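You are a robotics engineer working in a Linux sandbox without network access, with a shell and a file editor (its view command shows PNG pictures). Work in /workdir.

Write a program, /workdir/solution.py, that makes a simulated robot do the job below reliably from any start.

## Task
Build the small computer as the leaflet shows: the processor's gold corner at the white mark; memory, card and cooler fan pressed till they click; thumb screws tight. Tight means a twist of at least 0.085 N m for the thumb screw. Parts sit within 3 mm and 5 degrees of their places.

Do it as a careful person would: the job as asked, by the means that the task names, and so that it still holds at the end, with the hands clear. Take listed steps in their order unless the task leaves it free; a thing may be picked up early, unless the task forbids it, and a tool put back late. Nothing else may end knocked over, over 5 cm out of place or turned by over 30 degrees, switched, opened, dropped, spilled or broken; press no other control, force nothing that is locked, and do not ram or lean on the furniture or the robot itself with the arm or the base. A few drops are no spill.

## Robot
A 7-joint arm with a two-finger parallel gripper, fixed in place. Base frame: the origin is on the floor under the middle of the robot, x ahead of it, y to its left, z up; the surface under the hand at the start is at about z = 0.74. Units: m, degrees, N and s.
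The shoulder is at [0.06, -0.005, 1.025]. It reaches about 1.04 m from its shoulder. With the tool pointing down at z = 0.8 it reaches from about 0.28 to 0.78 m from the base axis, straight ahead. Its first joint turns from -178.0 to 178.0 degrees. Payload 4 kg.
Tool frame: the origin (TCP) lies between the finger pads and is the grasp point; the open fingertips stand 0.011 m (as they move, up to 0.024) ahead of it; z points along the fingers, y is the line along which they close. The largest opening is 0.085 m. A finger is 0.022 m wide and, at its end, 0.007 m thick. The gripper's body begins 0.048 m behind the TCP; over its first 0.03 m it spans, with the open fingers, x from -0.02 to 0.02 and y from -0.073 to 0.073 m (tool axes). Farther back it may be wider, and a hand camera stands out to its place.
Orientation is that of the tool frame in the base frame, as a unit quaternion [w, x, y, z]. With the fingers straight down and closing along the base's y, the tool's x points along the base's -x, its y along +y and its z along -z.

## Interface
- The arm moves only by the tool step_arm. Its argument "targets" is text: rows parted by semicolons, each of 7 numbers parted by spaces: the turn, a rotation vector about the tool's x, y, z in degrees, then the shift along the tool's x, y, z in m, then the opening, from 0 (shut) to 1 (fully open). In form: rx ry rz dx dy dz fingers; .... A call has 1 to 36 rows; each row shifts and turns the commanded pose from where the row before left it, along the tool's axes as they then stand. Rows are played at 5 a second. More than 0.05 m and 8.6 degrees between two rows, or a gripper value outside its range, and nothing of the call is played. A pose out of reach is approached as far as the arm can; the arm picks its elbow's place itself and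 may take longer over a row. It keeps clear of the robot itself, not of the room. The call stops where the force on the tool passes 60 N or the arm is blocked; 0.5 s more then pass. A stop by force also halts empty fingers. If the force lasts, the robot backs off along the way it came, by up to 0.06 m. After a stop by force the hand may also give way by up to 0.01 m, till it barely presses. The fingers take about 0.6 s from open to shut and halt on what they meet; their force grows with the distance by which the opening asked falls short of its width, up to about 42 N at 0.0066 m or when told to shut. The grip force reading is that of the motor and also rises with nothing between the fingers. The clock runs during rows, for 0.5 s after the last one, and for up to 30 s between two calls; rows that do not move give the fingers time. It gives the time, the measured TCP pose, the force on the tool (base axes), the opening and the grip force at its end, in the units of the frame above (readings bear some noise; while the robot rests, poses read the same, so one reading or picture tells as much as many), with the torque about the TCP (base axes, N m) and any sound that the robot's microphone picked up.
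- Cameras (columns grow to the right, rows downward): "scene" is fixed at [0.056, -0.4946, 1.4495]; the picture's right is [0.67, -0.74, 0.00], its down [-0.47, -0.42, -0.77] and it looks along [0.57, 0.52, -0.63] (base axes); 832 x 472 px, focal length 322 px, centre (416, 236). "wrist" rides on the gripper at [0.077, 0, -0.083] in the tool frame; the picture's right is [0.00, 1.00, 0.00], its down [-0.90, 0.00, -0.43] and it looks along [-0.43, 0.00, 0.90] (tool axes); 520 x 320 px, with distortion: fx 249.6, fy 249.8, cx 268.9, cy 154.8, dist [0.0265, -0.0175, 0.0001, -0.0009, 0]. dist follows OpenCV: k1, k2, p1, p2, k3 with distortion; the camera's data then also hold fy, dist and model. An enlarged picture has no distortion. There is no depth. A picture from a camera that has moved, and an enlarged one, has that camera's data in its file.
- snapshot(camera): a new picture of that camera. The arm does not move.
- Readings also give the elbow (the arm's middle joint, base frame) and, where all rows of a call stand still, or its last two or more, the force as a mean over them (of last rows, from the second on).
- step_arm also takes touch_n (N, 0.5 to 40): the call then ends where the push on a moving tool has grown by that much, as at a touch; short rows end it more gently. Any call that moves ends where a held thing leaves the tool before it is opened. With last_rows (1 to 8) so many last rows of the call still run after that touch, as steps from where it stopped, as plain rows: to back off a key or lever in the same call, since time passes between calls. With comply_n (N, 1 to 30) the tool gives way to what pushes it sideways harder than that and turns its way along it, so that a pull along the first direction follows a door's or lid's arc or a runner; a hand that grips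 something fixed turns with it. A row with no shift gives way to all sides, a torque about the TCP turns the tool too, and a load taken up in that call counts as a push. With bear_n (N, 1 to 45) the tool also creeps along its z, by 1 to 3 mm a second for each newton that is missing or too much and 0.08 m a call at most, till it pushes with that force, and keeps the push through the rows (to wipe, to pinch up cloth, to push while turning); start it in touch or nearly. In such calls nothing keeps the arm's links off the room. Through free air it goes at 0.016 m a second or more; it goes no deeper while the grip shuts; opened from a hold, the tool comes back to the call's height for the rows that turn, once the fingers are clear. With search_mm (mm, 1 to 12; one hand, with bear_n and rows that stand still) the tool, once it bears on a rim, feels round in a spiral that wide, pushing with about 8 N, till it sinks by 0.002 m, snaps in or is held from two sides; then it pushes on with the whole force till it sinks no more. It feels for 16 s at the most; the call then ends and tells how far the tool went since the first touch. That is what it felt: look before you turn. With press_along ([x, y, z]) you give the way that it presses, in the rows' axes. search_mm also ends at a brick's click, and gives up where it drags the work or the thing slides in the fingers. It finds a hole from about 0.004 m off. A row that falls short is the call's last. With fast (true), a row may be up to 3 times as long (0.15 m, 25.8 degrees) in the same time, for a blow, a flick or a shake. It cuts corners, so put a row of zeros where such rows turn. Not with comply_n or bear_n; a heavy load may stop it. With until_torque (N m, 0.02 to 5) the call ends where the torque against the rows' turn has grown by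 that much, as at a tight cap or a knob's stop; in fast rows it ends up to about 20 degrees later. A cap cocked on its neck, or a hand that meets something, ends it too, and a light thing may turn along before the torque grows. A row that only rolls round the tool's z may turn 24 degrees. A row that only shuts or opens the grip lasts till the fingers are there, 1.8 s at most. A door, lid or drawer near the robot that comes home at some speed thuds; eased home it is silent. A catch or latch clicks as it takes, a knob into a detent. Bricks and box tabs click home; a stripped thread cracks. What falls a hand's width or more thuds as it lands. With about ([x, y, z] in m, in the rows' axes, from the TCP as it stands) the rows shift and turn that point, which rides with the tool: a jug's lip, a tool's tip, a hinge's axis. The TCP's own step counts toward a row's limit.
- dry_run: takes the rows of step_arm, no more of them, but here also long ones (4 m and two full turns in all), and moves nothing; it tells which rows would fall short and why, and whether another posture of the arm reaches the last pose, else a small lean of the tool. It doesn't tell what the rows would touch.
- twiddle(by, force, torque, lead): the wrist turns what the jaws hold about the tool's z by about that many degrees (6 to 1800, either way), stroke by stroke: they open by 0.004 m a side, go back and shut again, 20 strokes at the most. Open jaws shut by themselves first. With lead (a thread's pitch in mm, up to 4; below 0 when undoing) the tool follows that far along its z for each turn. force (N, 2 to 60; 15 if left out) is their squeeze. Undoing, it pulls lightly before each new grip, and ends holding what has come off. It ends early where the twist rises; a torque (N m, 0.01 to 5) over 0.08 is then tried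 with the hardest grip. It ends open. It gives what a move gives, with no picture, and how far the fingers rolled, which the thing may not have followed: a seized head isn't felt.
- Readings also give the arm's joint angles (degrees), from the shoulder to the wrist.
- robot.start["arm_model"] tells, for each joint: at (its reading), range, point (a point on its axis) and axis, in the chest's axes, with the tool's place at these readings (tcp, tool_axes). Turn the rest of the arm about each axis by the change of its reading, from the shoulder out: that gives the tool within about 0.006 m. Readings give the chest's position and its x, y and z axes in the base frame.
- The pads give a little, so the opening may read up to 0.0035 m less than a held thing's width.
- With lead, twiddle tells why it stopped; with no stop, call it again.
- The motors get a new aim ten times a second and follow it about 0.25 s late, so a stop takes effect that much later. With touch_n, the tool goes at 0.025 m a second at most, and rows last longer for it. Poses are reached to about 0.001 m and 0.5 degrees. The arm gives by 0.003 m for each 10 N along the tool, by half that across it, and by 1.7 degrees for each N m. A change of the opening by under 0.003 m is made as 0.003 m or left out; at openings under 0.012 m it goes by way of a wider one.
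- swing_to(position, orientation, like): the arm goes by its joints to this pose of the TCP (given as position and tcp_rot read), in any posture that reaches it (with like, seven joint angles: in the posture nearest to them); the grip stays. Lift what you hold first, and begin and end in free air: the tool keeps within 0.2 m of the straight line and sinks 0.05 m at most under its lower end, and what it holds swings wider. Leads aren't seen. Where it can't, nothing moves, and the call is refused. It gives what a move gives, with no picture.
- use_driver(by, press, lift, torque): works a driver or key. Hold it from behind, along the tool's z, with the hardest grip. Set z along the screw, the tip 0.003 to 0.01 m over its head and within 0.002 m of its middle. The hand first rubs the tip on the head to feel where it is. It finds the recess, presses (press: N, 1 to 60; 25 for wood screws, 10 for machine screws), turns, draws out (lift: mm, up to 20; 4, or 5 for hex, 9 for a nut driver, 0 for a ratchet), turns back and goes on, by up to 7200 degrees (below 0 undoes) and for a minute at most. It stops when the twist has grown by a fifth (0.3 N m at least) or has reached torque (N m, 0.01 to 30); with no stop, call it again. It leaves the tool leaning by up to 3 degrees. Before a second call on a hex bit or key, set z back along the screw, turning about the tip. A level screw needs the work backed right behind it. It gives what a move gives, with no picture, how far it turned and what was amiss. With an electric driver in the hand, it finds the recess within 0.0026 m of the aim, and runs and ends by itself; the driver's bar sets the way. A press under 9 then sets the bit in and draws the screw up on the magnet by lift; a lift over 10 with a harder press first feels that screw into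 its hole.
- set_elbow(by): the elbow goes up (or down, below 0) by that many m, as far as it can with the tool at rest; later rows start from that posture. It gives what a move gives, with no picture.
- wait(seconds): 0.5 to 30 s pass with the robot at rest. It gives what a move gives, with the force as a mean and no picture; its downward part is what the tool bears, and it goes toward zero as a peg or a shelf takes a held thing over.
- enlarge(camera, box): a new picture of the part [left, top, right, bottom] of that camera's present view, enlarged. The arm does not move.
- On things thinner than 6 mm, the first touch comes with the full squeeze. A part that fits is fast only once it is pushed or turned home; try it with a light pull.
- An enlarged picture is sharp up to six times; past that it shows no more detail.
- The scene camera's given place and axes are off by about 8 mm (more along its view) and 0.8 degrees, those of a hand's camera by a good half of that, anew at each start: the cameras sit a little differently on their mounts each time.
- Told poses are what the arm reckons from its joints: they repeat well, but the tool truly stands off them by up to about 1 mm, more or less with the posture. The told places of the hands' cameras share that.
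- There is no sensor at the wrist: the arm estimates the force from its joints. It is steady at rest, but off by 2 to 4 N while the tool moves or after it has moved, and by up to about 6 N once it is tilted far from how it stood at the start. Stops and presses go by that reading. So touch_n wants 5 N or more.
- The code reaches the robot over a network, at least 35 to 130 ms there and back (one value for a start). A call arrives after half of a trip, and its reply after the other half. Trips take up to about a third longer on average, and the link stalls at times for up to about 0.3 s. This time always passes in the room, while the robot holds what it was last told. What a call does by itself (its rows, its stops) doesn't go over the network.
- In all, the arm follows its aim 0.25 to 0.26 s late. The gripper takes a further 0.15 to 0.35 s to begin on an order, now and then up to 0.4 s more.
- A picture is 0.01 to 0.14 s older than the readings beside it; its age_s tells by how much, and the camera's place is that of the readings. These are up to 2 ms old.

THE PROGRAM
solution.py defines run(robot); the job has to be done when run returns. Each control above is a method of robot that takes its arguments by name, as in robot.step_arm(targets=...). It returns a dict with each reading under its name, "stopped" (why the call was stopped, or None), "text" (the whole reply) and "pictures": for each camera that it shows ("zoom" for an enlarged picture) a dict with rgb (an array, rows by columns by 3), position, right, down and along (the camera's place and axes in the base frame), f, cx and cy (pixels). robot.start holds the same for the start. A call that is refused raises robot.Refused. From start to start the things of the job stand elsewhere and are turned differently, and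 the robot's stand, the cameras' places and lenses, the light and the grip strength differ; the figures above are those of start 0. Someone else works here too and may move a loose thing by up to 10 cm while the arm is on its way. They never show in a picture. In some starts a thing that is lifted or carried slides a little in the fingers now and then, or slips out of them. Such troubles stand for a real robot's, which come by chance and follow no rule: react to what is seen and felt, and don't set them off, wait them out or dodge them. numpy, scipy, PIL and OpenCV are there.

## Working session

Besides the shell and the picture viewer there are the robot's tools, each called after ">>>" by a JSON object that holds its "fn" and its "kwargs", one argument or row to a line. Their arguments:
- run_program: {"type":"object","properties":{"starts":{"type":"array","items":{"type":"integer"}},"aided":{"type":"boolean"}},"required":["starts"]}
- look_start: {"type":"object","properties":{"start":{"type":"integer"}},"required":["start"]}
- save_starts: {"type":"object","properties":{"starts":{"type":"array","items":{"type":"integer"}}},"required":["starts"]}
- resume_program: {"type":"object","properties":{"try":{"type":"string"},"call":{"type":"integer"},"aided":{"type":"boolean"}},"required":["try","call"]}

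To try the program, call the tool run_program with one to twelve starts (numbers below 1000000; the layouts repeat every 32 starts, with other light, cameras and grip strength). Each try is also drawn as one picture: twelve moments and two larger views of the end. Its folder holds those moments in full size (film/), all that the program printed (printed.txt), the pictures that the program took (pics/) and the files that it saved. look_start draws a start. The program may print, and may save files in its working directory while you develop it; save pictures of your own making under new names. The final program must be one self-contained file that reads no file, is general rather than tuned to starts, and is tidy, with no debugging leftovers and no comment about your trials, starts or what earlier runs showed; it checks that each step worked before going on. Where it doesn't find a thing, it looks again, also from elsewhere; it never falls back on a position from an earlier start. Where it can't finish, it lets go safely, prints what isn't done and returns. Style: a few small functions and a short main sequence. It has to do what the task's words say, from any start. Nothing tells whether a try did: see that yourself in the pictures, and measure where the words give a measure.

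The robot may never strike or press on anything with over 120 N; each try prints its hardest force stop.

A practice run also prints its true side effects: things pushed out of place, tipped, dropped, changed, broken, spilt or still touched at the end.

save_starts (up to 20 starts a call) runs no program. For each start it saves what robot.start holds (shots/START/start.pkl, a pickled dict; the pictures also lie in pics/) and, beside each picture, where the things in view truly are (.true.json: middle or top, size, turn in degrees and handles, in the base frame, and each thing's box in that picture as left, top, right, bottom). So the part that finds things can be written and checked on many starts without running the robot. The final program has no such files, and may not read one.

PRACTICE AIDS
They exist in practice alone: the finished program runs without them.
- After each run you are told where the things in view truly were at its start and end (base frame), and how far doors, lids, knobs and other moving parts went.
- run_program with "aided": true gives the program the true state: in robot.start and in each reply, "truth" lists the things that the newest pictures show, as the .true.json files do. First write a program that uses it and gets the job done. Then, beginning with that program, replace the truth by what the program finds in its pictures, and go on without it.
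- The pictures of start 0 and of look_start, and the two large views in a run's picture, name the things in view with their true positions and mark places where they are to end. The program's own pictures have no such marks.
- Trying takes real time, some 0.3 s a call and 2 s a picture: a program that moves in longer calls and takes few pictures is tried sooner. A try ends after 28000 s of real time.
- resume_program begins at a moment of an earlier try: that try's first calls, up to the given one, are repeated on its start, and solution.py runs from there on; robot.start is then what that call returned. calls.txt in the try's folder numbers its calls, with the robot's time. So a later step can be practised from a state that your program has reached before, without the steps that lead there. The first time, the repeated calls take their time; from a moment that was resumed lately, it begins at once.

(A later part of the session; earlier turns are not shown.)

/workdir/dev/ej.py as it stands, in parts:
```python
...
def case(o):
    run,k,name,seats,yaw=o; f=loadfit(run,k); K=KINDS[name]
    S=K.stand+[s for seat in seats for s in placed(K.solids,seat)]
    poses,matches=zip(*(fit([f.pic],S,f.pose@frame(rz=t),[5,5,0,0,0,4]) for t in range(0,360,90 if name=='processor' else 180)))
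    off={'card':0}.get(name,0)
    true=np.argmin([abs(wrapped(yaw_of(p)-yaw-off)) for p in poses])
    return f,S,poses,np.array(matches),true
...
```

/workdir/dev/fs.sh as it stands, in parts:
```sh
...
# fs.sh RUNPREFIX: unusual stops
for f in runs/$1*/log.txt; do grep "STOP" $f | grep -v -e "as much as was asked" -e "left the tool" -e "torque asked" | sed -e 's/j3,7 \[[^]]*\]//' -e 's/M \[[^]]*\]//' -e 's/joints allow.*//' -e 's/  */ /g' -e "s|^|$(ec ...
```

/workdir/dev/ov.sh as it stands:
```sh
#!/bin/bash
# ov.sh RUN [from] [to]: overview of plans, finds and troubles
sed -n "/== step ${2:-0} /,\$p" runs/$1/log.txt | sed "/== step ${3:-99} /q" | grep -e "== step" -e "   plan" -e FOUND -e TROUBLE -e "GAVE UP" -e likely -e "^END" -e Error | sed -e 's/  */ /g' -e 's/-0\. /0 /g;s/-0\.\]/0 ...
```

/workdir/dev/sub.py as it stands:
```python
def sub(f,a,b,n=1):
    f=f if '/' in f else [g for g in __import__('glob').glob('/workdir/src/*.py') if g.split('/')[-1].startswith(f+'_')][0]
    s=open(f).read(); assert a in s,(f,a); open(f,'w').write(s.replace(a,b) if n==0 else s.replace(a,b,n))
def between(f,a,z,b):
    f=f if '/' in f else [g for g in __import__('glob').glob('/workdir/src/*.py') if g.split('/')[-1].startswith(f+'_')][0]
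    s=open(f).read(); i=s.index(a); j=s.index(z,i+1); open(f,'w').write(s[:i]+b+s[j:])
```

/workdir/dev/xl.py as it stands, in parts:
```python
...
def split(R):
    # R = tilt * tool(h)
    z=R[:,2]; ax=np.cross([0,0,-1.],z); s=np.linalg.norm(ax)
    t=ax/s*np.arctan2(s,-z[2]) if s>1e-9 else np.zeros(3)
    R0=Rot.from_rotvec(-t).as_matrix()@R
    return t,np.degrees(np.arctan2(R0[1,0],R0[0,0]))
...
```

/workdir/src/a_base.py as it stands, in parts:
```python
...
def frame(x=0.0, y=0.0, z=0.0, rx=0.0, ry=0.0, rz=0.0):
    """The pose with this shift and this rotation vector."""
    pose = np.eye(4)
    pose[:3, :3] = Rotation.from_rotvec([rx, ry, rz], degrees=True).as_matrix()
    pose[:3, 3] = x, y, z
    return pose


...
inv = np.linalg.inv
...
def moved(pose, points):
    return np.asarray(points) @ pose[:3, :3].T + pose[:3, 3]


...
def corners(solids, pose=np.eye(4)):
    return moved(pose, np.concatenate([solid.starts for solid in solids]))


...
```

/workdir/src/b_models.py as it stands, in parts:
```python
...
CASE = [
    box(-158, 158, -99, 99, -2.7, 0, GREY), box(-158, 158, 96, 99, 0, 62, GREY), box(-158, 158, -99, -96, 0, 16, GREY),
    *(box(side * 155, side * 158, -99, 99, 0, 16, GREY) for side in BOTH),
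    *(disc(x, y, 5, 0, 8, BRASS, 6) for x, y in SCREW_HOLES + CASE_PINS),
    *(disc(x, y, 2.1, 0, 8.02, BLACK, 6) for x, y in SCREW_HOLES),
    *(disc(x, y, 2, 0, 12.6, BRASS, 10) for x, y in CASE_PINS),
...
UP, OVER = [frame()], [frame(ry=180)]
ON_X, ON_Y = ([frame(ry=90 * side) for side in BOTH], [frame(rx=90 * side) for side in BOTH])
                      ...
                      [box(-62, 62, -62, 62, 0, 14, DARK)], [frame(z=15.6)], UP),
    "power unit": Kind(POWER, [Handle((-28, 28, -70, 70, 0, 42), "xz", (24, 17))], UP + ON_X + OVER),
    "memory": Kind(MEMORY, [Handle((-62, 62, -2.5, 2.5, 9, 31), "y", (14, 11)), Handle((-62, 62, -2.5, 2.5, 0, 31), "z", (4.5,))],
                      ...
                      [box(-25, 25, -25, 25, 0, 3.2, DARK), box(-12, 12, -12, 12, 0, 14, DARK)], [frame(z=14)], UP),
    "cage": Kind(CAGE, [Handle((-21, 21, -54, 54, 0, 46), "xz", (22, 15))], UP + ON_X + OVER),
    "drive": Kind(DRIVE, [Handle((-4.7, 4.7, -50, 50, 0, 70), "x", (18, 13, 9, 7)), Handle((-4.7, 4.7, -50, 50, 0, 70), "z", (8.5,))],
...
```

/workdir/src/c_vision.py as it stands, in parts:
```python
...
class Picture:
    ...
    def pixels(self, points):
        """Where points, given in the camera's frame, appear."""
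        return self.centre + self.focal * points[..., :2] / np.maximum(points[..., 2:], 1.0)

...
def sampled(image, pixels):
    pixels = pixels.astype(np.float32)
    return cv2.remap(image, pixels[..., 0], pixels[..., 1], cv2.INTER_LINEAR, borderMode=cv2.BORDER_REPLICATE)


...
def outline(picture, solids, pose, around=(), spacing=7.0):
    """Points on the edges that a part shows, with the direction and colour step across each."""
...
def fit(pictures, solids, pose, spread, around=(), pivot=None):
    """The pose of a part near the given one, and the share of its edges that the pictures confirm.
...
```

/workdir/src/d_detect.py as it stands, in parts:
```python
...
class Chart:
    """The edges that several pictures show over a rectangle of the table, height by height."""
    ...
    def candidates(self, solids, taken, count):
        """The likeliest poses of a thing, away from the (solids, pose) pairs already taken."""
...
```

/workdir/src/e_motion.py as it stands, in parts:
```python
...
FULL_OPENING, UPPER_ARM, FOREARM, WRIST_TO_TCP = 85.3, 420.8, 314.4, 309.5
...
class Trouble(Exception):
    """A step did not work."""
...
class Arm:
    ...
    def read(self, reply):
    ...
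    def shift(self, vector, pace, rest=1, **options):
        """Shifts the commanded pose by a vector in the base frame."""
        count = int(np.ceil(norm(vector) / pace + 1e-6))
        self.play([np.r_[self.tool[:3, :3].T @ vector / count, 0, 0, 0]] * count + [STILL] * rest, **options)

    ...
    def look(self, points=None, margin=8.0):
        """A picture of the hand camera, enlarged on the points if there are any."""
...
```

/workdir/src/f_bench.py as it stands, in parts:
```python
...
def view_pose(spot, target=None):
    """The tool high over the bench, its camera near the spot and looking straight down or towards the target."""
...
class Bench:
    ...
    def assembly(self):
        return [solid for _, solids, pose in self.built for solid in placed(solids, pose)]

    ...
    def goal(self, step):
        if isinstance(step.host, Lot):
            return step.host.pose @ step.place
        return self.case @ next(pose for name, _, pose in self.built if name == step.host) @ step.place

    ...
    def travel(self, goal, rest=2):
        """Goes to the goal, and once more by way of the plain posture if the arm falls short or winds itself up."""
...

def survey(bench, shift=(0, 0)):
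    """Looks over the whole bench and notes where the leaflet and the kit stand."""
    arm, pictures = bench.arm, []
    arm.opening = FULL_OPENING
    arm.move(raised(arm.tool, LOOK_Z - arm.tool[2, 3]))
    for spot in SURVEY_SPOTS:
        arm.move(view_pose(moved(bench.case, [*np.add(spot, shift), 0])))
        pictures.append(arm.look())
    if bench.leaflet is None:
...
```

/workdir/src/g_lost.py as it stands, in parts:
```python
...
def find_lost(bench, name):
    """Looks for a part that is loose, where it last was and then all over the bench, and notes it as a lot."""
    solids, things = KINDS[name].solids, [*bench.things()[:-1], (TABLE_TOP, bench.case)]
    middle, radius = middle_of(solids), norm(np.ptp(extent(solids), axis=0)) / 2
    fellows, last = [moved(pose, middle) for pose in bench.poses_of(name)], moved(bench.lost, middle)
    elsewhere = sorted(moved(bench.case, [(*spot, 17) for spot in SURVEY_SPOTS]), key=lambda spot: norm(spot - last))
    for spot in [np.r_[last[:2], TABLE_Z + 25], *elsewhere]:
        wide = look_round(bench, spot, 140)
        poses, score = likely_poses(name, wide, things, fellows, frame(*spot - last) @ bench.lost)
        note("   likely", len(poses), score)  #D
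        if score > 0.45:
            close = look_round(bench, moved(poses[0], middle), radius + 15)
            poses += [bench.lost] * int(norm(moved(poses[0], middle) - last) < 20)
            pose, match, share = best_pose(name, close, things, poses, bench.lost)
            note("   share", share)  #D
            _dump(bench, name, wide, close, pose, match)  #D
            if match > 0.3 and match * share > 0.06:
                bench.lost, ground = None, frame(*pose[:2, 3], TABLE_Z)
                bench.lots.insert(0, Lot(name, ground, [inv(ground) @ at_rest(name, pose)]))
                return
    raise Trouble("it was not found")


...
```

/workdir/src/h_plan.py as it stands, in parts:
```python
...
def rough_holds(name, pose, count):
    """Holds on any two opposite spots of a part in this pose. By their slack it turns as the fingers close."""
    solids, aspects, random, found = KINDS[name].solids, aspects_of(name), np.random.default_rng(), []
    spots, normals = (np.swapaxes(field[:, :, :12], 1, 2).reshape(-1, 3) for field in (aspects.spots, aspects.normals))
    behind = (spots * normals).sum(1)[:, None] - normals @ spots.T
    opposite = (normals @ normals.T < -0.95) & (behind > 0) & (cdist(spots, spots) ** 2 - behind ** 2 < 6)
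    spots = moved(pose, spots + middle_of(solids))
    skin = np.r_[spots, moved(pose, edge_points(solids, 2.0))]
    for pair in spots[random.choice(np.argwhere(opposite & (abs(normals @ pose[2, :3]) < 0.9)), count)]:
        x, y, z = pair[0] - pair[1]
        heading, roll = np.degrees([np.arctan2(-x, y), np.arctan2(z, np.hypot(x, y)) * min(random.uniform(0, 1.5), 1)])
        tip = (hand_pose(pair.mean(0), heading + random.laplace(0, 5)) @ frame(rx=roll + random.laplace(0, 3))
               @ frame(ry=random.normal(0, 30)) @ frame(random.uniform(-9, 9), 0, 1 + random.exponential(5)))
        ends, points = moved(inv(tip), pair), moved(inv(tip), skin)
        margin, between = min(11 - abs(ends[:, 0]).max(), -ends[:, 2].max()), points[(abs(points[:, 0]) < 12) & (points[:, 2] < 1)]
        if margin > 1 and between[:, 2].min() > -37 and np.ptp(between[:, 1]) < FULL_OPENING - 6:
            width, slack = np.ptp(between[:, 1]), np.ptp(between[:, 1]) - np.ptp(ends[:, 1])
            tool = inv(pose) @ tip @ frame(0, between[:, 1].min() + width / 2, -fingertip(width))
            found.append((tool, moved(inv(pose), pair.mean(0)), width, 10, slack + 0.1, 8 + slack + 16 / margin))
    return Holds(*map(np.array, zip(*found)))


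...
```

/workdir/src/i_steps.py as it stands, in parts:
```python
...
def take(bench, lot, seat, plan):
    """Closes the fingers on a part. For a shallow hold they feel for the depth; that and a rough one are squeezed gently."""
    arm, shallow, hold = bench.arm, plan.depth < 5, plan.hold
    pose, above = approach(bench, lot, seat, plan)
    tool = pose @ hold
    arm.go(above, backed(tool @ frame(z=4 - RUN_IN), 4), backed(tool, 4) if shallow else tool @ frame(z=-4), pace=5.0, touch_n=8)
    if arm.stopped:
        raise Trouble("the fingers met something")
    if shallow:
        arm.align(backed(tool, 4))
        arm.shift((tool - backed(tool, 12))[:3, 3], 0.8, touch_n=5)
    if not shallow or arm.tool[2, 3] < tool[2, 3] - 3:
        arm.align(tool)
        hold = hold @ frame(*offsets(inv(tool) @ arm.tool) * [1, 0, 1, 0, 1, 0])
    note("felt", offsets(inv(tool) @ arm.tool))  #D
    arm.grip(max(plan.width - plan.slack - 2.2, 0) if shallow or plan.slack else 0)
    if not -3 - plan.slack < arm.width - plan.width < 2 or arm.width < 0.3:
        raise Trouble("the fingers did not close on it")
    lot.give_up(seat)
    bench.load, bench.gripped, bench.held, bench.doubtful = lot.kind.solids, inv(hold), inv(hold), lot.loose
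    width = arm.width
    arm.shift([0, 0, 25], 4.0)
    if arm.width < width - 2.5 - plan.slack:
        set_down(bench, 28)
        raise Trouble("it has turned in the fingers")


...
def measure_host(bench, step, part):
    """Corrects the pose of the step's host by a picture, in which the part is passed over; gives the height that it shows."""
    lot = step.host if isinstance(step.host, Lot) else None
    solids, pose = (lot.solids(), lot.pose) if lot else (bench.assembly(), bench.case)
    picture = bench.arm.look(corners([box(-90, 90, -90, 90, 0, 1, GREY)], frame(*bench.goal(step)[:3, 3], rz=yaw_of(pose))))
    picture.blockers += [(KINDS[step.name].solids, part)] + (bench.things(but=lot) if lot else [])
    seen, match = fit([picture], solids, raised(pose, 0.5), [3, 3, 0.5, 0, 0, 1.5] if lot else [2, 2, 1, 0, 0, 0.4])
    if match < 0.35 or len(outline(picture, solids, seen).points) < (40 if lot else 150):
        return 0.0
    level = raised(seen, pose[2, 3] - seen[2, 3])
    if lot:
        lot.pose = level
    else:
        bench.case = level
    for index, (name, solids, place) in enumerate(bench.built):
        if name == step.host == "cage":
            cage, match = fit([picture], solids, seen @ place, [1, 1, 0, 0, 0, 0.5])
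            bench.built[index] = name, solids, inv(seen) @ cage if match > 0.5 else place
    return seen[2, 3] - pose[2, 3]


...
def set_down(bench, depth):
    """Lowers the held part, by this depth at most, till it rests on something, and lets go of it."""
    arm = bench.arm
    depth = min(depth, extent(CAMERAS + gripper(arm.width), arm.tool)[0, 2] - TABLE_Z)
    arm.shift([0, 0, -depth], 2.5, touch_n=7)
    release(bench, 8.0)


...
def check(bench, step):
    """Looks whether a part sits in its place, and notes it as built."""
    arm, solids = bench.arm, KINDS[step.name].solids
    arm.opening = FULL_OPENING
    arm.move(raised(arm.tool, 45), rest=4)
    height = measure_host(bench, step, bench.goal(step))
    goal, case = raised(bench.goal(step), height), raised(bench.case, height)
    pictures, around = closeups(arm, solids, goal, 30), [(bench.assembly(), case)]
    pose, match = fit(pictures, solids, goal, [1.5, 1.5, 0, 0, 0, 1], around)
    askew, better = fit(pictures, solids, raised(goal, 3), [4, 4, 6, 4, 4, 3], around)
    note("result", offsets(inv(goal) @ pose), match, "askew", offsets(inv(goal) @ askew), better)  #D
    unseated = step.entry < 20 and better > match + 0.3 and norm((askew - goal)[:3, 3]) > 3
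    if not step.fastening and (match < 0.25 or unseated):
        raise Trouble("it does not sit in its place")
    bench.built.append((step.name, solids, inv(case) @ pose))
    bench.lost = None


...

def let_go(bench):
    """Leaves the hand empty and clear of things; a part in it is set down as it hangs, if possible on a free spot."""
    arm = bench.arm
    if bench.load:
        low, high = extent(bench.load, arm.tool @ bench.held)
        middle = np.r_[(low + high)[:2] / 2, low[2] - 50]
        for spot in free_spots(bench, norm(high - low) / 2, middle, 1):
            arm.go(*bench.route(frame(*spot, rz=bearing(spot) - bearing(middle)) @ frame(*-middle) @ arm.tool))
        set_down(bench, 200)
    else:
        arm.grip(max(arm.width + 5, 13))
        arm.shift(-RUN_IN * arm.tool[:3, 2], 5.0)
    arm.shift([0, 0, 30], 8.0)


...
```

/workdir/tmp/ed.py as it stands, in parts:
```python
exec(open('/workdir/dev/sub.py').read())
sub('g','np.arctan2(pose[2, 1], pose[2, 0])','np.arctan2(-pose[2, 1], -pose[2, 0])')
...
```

```bash
cd /workdir && dev/ov.sh 033_start19 9 10 150 | grep likely | head -10 | tr '\n' ' '; echo; dev/ov.sh 033_start6 9 10 150 | grep likely | head -20 | tr '\n' ' '; echo; grep -e "^  c114[0-5] " -e "^  c177[3-8] " runs/033_start19/log.txt | sed -e 's/ M \[[^]]*\]//;s/mean force[^|]*|//;s/joints allow.*//;s/  */ /g' | cut -c1-260; ls runs/033_start19/pics | awk -F_ '$1>425 && $1<440' | grep png | tr '\n' ' '; python -c "
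import cv2,numpy as np,glob
F=[f for f in sorted(glob.glob('runs/033_start19/pics/4[23]*_zoom.png')) if 426<int(f.split('/')[-1][:3])<436][:3]
cv2.imwrite('tmp/a.png',np.vstack([np.hstack([cv2.resize(cv2.imread(f),(520,320)) for f in F]),np.hstack([cv2.imread('runs/033_start5/found06.jpg'),cv2.imread('runs/033_start19/found09.jpg')[:,:520]])]))"
```

```text
 likely 2 0.95  likely 5 0.42  likely 9 0.35  likely 10 0.07  likely 10 0.1  likely 10 0.08  likely 10 0.33  likely 10 0.04  likely 10 0.21  likely 4 0.41 
 likely 5 0.94  likely 6 0.43  likely 6 0.5  likely 10 0.22  likely 10 0.06  likely 10 0.11  likely 10 0.15  likely 10 0.08  likely 10 0.14  likely 5 0.42  likely 6 0.51  likely 8 0.4  likely 10 0.2  likely 10 0.09  likely 10 0.06  likely 10 0.02  likely 10 0.16  likely 10 0.1  likely 10 0.16  likely 6 0.41 
 c1140 3148s go<travel<put_down 36 [ 68.9 617.7 913. ] F [0.7, -0.5, 0.2] w 41.9 g 39.9 j3,7 [-83.1, 79.2] 
 c1141 3150s go<travel<put_down 8 [ 67.8 618.8 830.1] F [0.1, -3.1, 32.7] w 41.9 g 40.0 j3,7 [-81.4, 82.1] 
 c1142 3152s go<unwind<travel 8 [ 64.3 618.9 1024.5] F [-0.4, -0.7, 1.8] w 41.9 g 39.6 j3,7 [-84.2, 77.8] 
 c1143 3158s swing_to 1 [ 343. 282.4 1099.9] F [-2.6, 1.1, 0.9] w 41.9 g 39.6 j3,7 [-4.4, -0.6] 
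 c1144 3166s go<move<travel 36 [ 69.3 621.5 828.9] F [0.2, -7.4, 35.2] w 41.9 g 39.9 j3,7 [-38.5, 104.1] 
 c1145 3166s go<move<travel 2 [ 69.3 621.6 828.9] F [0.2, -7.3, 35.3] w 41.9 g 39.4 j3,7 [-38.5, 104.1] 
 c1773 4698s shift<take<move_part 8 [106.2 431.6 783.4] F [-1.5, -1.2, 0.7] w 70.1 g 39.7 j3,7 [-43.9, 15.8] 
 c1774 4706s go<travel<put_down 36 [ 42.2 595.6 832.2] F [-0.6, -0.9, 28.6] w 70.1 g 40.5 j3,7 [-56.0, -121.5] 
 c1775 4707s go<travel<put_down 1 [ 42.2 595.6 832.1] F [-0.8, -0.8, 28.5] w 70.1 g 40.1 j3,7 [-56.0, -121.5] 
 c1776 4709s go<unwind<travel 8 [ 44. 599.8 1025.4] F [-2.6, 0.3, -1.5] w 70.1 g 40.0 j3,7 [-59.4, -95.5] 
 c1777 4716s swing_to 1 [ 341.9 283.4 1099.5] F [-1.8, 0.0, 0.1] w 70.1 g 40.0 j3,7 [-3.8, -0.5] 
 c1778 4722s go<move<travel 26 [ 42.9 594.7 831.3] F [-3.8, -4.6, 25.8] w 70.1 g 39.4 j3,7 [-19.7, 19.3] 
426_zoom.png 427_zoom.png 428_zoom.png 430_zoom.png 432_zoom.png 
```

View /workdir/tmp/a.png

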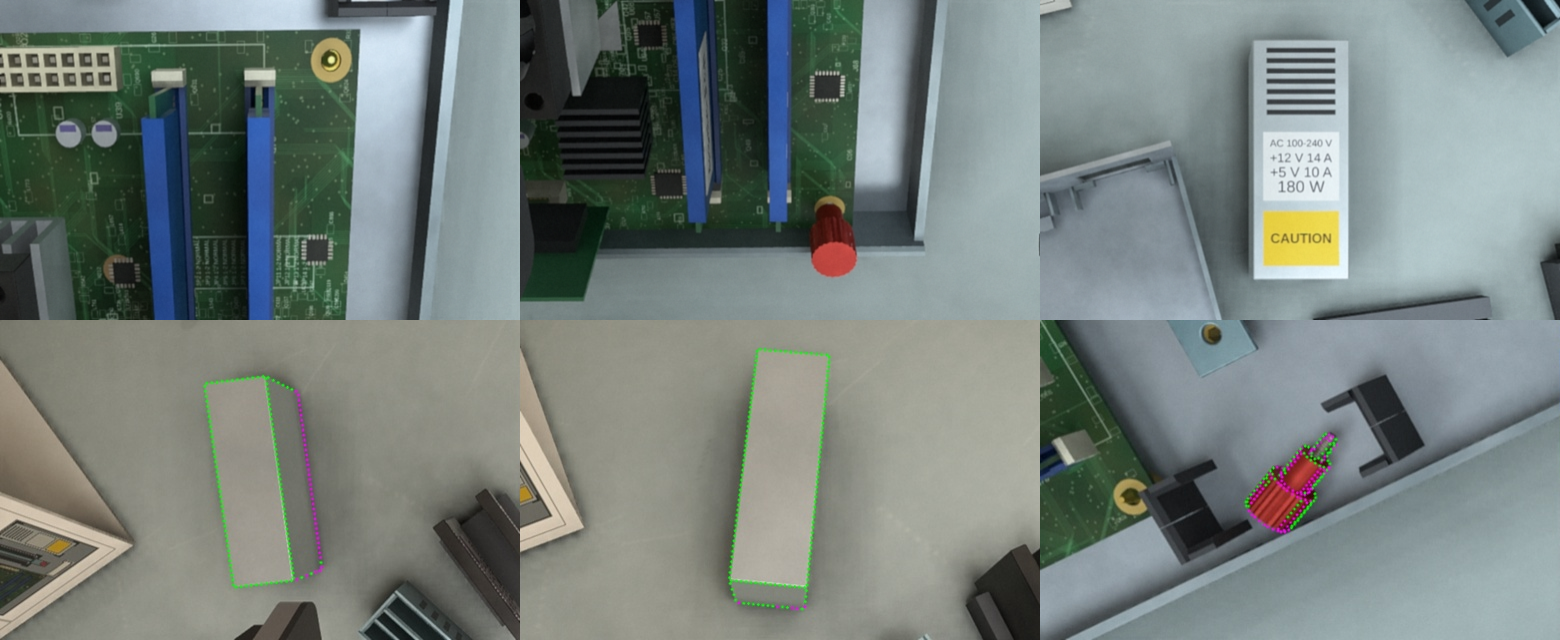

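```bash
cd /workdir && python - <<'E'
exec(open('/workdir/dev/sub.py').read())
sub('b','"xz", (24, 17))], UP + ON_X + OVER)','"xz", (24, 17))], UP + ON_X + ON_Y + OVER)')
sub('b','"xz", (22, 15))], UP + ON_X + OVER)','"xz", (22, 15))], UP + ON_X + ON_Y[:1] + OVER)')
sub('g','if score > 0.45:','if score > 0.25:')
sub('g','match * share > 0.06','match * (share + 0.1) > 0.09')
sub('h','np.ptp(between[:, 1]) < FULL_OPENING - 6:','np.ptp(between[:, 1]) < min(np.ptp(ends[:, 1]) + 9, FULL_OPENING - 6):')
E
cat > tmp/fanview.py <<'E'
exec(open('/workdir/dev/ej.py').read().split('def one')[0])
def face(p,pose,side,depth=7.0):
    g=np.stack(np.meshgrid(np.linspace(-32,32,257),np.linspace(32,-32,257)),-1); pts=np.c_[g[...,0].ravel(),np.full(257*257,side*depth),g[...,1].ravel()+30]
    uv=p.pixels(moved(inv(p.pose)@pose,pts)).reshape(257,257,2); im=sampled(p.rgb,uv).mean(2); return im/np.median(im[10:25,10:60])
A={-1:[],1:[]}
for o in D:
    if o[2]=='case fan':
        f,S,poses,m,t=case(o); s=int(np.sign((inv(poses[t])@f.pic.pose)[1,3])); A[s].append(face(f.pic,poses[t],s))
cv2.imwrite('/workdir/tmp/a.png',np.clip(np.vstack([np.hstack(A[s][-5:]+[np.mean(A[s],0)]) for s in A])*190,0,255))
E
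OMP_NUM_THREADS=1 python tmp/fanview.py
```

```text
[ WARN:0@12.752] global loadsave.cpp:1063 imwrite_ Unsupported depth image for selected encoder is fallbacked to CV_8U.
```

View /workdir/tmp/a.png

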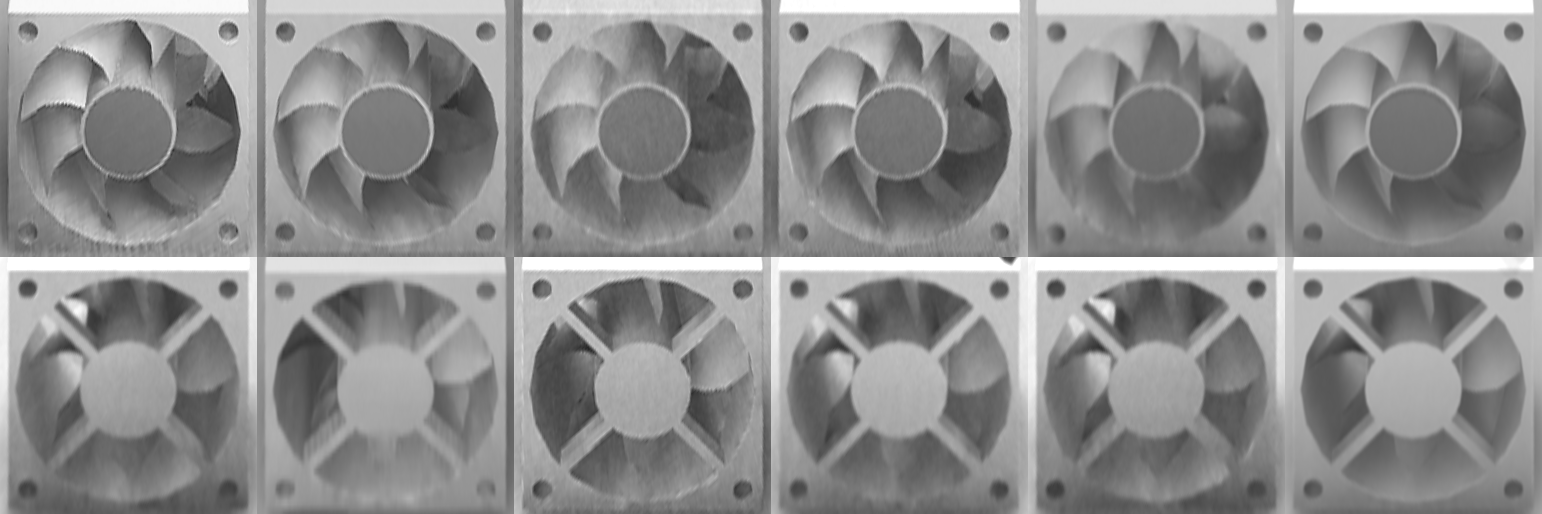

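```bash
cd /workdir && python - <<'E'
exec(open('/workdir/dev/sub.py').read())
sub('f','def survey(bench','''def find_case_again(bench):
    """Looks where the case stands now, as it may have been pushed."""
    arm, solids = bench.arm, bench.assembly()
    arm.opening = FULL_OPENING
    bench.travel(view_pose(moved(bench.case, [0, -60, 0]), bench.case[:3, 3]), rest=4)
    picture = arm.look(corners(CASE, bench.case), 70)
    chart = Chart([picture], bench.case @ frame(-320, -260), (640, 520))
    pose, match = max((fit([picture], solids, pose, [4, 4, 0, 0, 0, 2]) for pose in [bench.case, *chart.candidates(solids, [], 2)]),
                      key=lambda result: result[1])
    if match > 0.35:
        bench.case = pose


def survey(bench''')
sub('i','''    if match < 0.35 or len(outline(picture, solids, seen).points) < (40 if lot else 150):
        return 0.0
''','''    if len(outline(picture, solids, seen).points) < (40 if lot else 150):
        return 0.0
    if match < 0.35:
        raise Trouble("its place is not where it was")
''')
sub('i','''    height = measure_host(bench, step, bench.goal(step))
''','''    height = 0.0
    with suppress(Trouble):
        height = measure_host(bench, step, bench.goal(step))
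''')
sub('i','''                let_go(bench)
            if move_part''','''                let_go(bench)
                find_case_again(bench)
            if move_part''')
sub('i','''    arm.shift([0, 0, 25], 4.0)
    if arm.width < width - 2.5 - plan.slack:
        set_down(bench, 28)
        raise Trouble("it has turned in the fingers")''','''    arm.shift([0, 0, 25], 4.0, touch_n=20)
    if arm.stopped or arm.width < width - 2.5 - plan.slack:
        set_down(bench, 28)
        raise Trouble("it does not come up as it should")''')
E
grep -h "measure_host" runs/0{27,28,33}*/log.txt | awk '{for(i=1;i<=NF;i++) if($i=="m" && $(i+1)<0.45) print FILENAME, $(i+1)}' | wc -l; for f in runs/0{27,28,33}*/log.txt; do awk -v f=$f '/== step/{k=$3} /   plan/{p=$2} /measure_host/{for(i=1;i<=NF;i++) if($i=="m" && $(i+1)<0.45) s=s " " k p ":" $(i+1)} END{if(s) print f, s}' $f | tr -d "(',"| cut -c1-200; done
```

```text
66
runs/033_start1/log.txt  11case:0.21 11case:0.2 12case:0.31 12case:0.31 12case:0.29 12case:0.3 12case:0.3 12case:0.29 12case:0.3 12case:0.23 12case:0.22 12case:0.22 12case:0.22 12case:0.22 12case:0.22
runs/033_start15/log.txt  14cage:0.44
```

```bash
cd /workdir; wc -l src/*; cat build.sh
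```

```text
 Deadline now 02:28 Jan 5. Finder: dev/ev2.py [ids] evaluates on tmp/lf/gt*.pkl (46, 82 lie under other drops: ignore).
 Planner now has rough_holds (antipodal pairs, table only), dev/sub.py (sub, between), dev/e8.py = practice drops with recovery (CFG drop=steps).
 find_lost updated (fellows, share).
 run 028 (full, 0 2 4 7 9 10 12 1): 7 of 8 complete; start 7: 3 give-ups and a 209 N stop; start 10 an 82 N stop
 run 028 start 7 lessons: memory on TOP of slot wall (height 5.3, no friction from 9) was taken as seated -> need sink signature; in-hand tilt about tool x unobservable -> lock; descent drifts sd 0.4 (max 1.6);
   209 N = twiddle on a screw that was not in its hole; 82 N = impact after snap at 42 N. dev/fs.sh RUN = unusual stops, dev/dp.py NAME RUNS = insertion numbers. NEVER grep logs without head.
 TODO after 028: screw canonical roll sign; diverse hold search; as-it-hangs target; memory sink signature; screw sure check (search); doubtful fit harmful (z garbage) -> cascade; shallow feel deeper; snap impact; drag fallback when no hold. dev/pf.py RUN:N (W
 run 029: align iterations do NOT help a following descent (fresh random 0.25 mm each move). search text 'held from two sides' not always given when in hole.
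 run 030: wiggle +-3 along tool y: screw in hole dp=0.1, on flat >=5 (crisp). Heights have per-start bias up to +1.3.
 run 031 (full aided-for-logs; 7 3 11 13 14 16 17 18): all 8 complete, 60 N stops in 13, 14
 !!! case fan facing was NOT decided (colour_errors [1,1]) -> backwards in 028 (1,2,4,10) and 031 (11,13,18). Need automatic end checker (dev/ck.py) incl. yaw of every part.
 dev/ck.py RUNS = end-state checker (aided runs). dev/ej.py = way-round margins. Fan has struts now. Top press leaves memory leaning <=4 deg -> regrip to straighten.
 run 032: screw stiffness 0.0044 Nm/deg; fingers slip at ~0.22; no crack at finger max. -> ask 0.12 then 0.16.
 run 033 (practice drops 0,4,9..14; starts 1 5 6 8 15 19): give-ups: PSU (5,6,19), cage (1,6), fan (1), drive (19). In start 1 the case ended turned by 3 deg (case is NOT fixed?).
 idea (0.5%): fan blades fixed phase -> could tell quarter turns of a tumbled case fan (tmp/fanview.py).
  122 src/a_base.py
  190 src/b_models.py
  202 src/c_vision.py
   95 src/d_detect.py
  198 src/e_motion.py
  208 src/f_bench.py
  285 src/g_lost.py
  210 src/h_plan.py
  367 src/i_steps.py
 1877 total
#!/bin/bash
# build.sh final | build.sh '{cfg}' [experiment.py]
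cd /workdir; cat src/[a-z]_*.py > solution.py
if [ "$1" != final ]; then echo "CFG = ${1:-dict()}" >> solution.py; cat dev/wrap.py $2 >> solution.py; else sed -i '/#D$/d' solution.py; fi
python -c "import ast;ast.parse(open('solution.py').read())"
```

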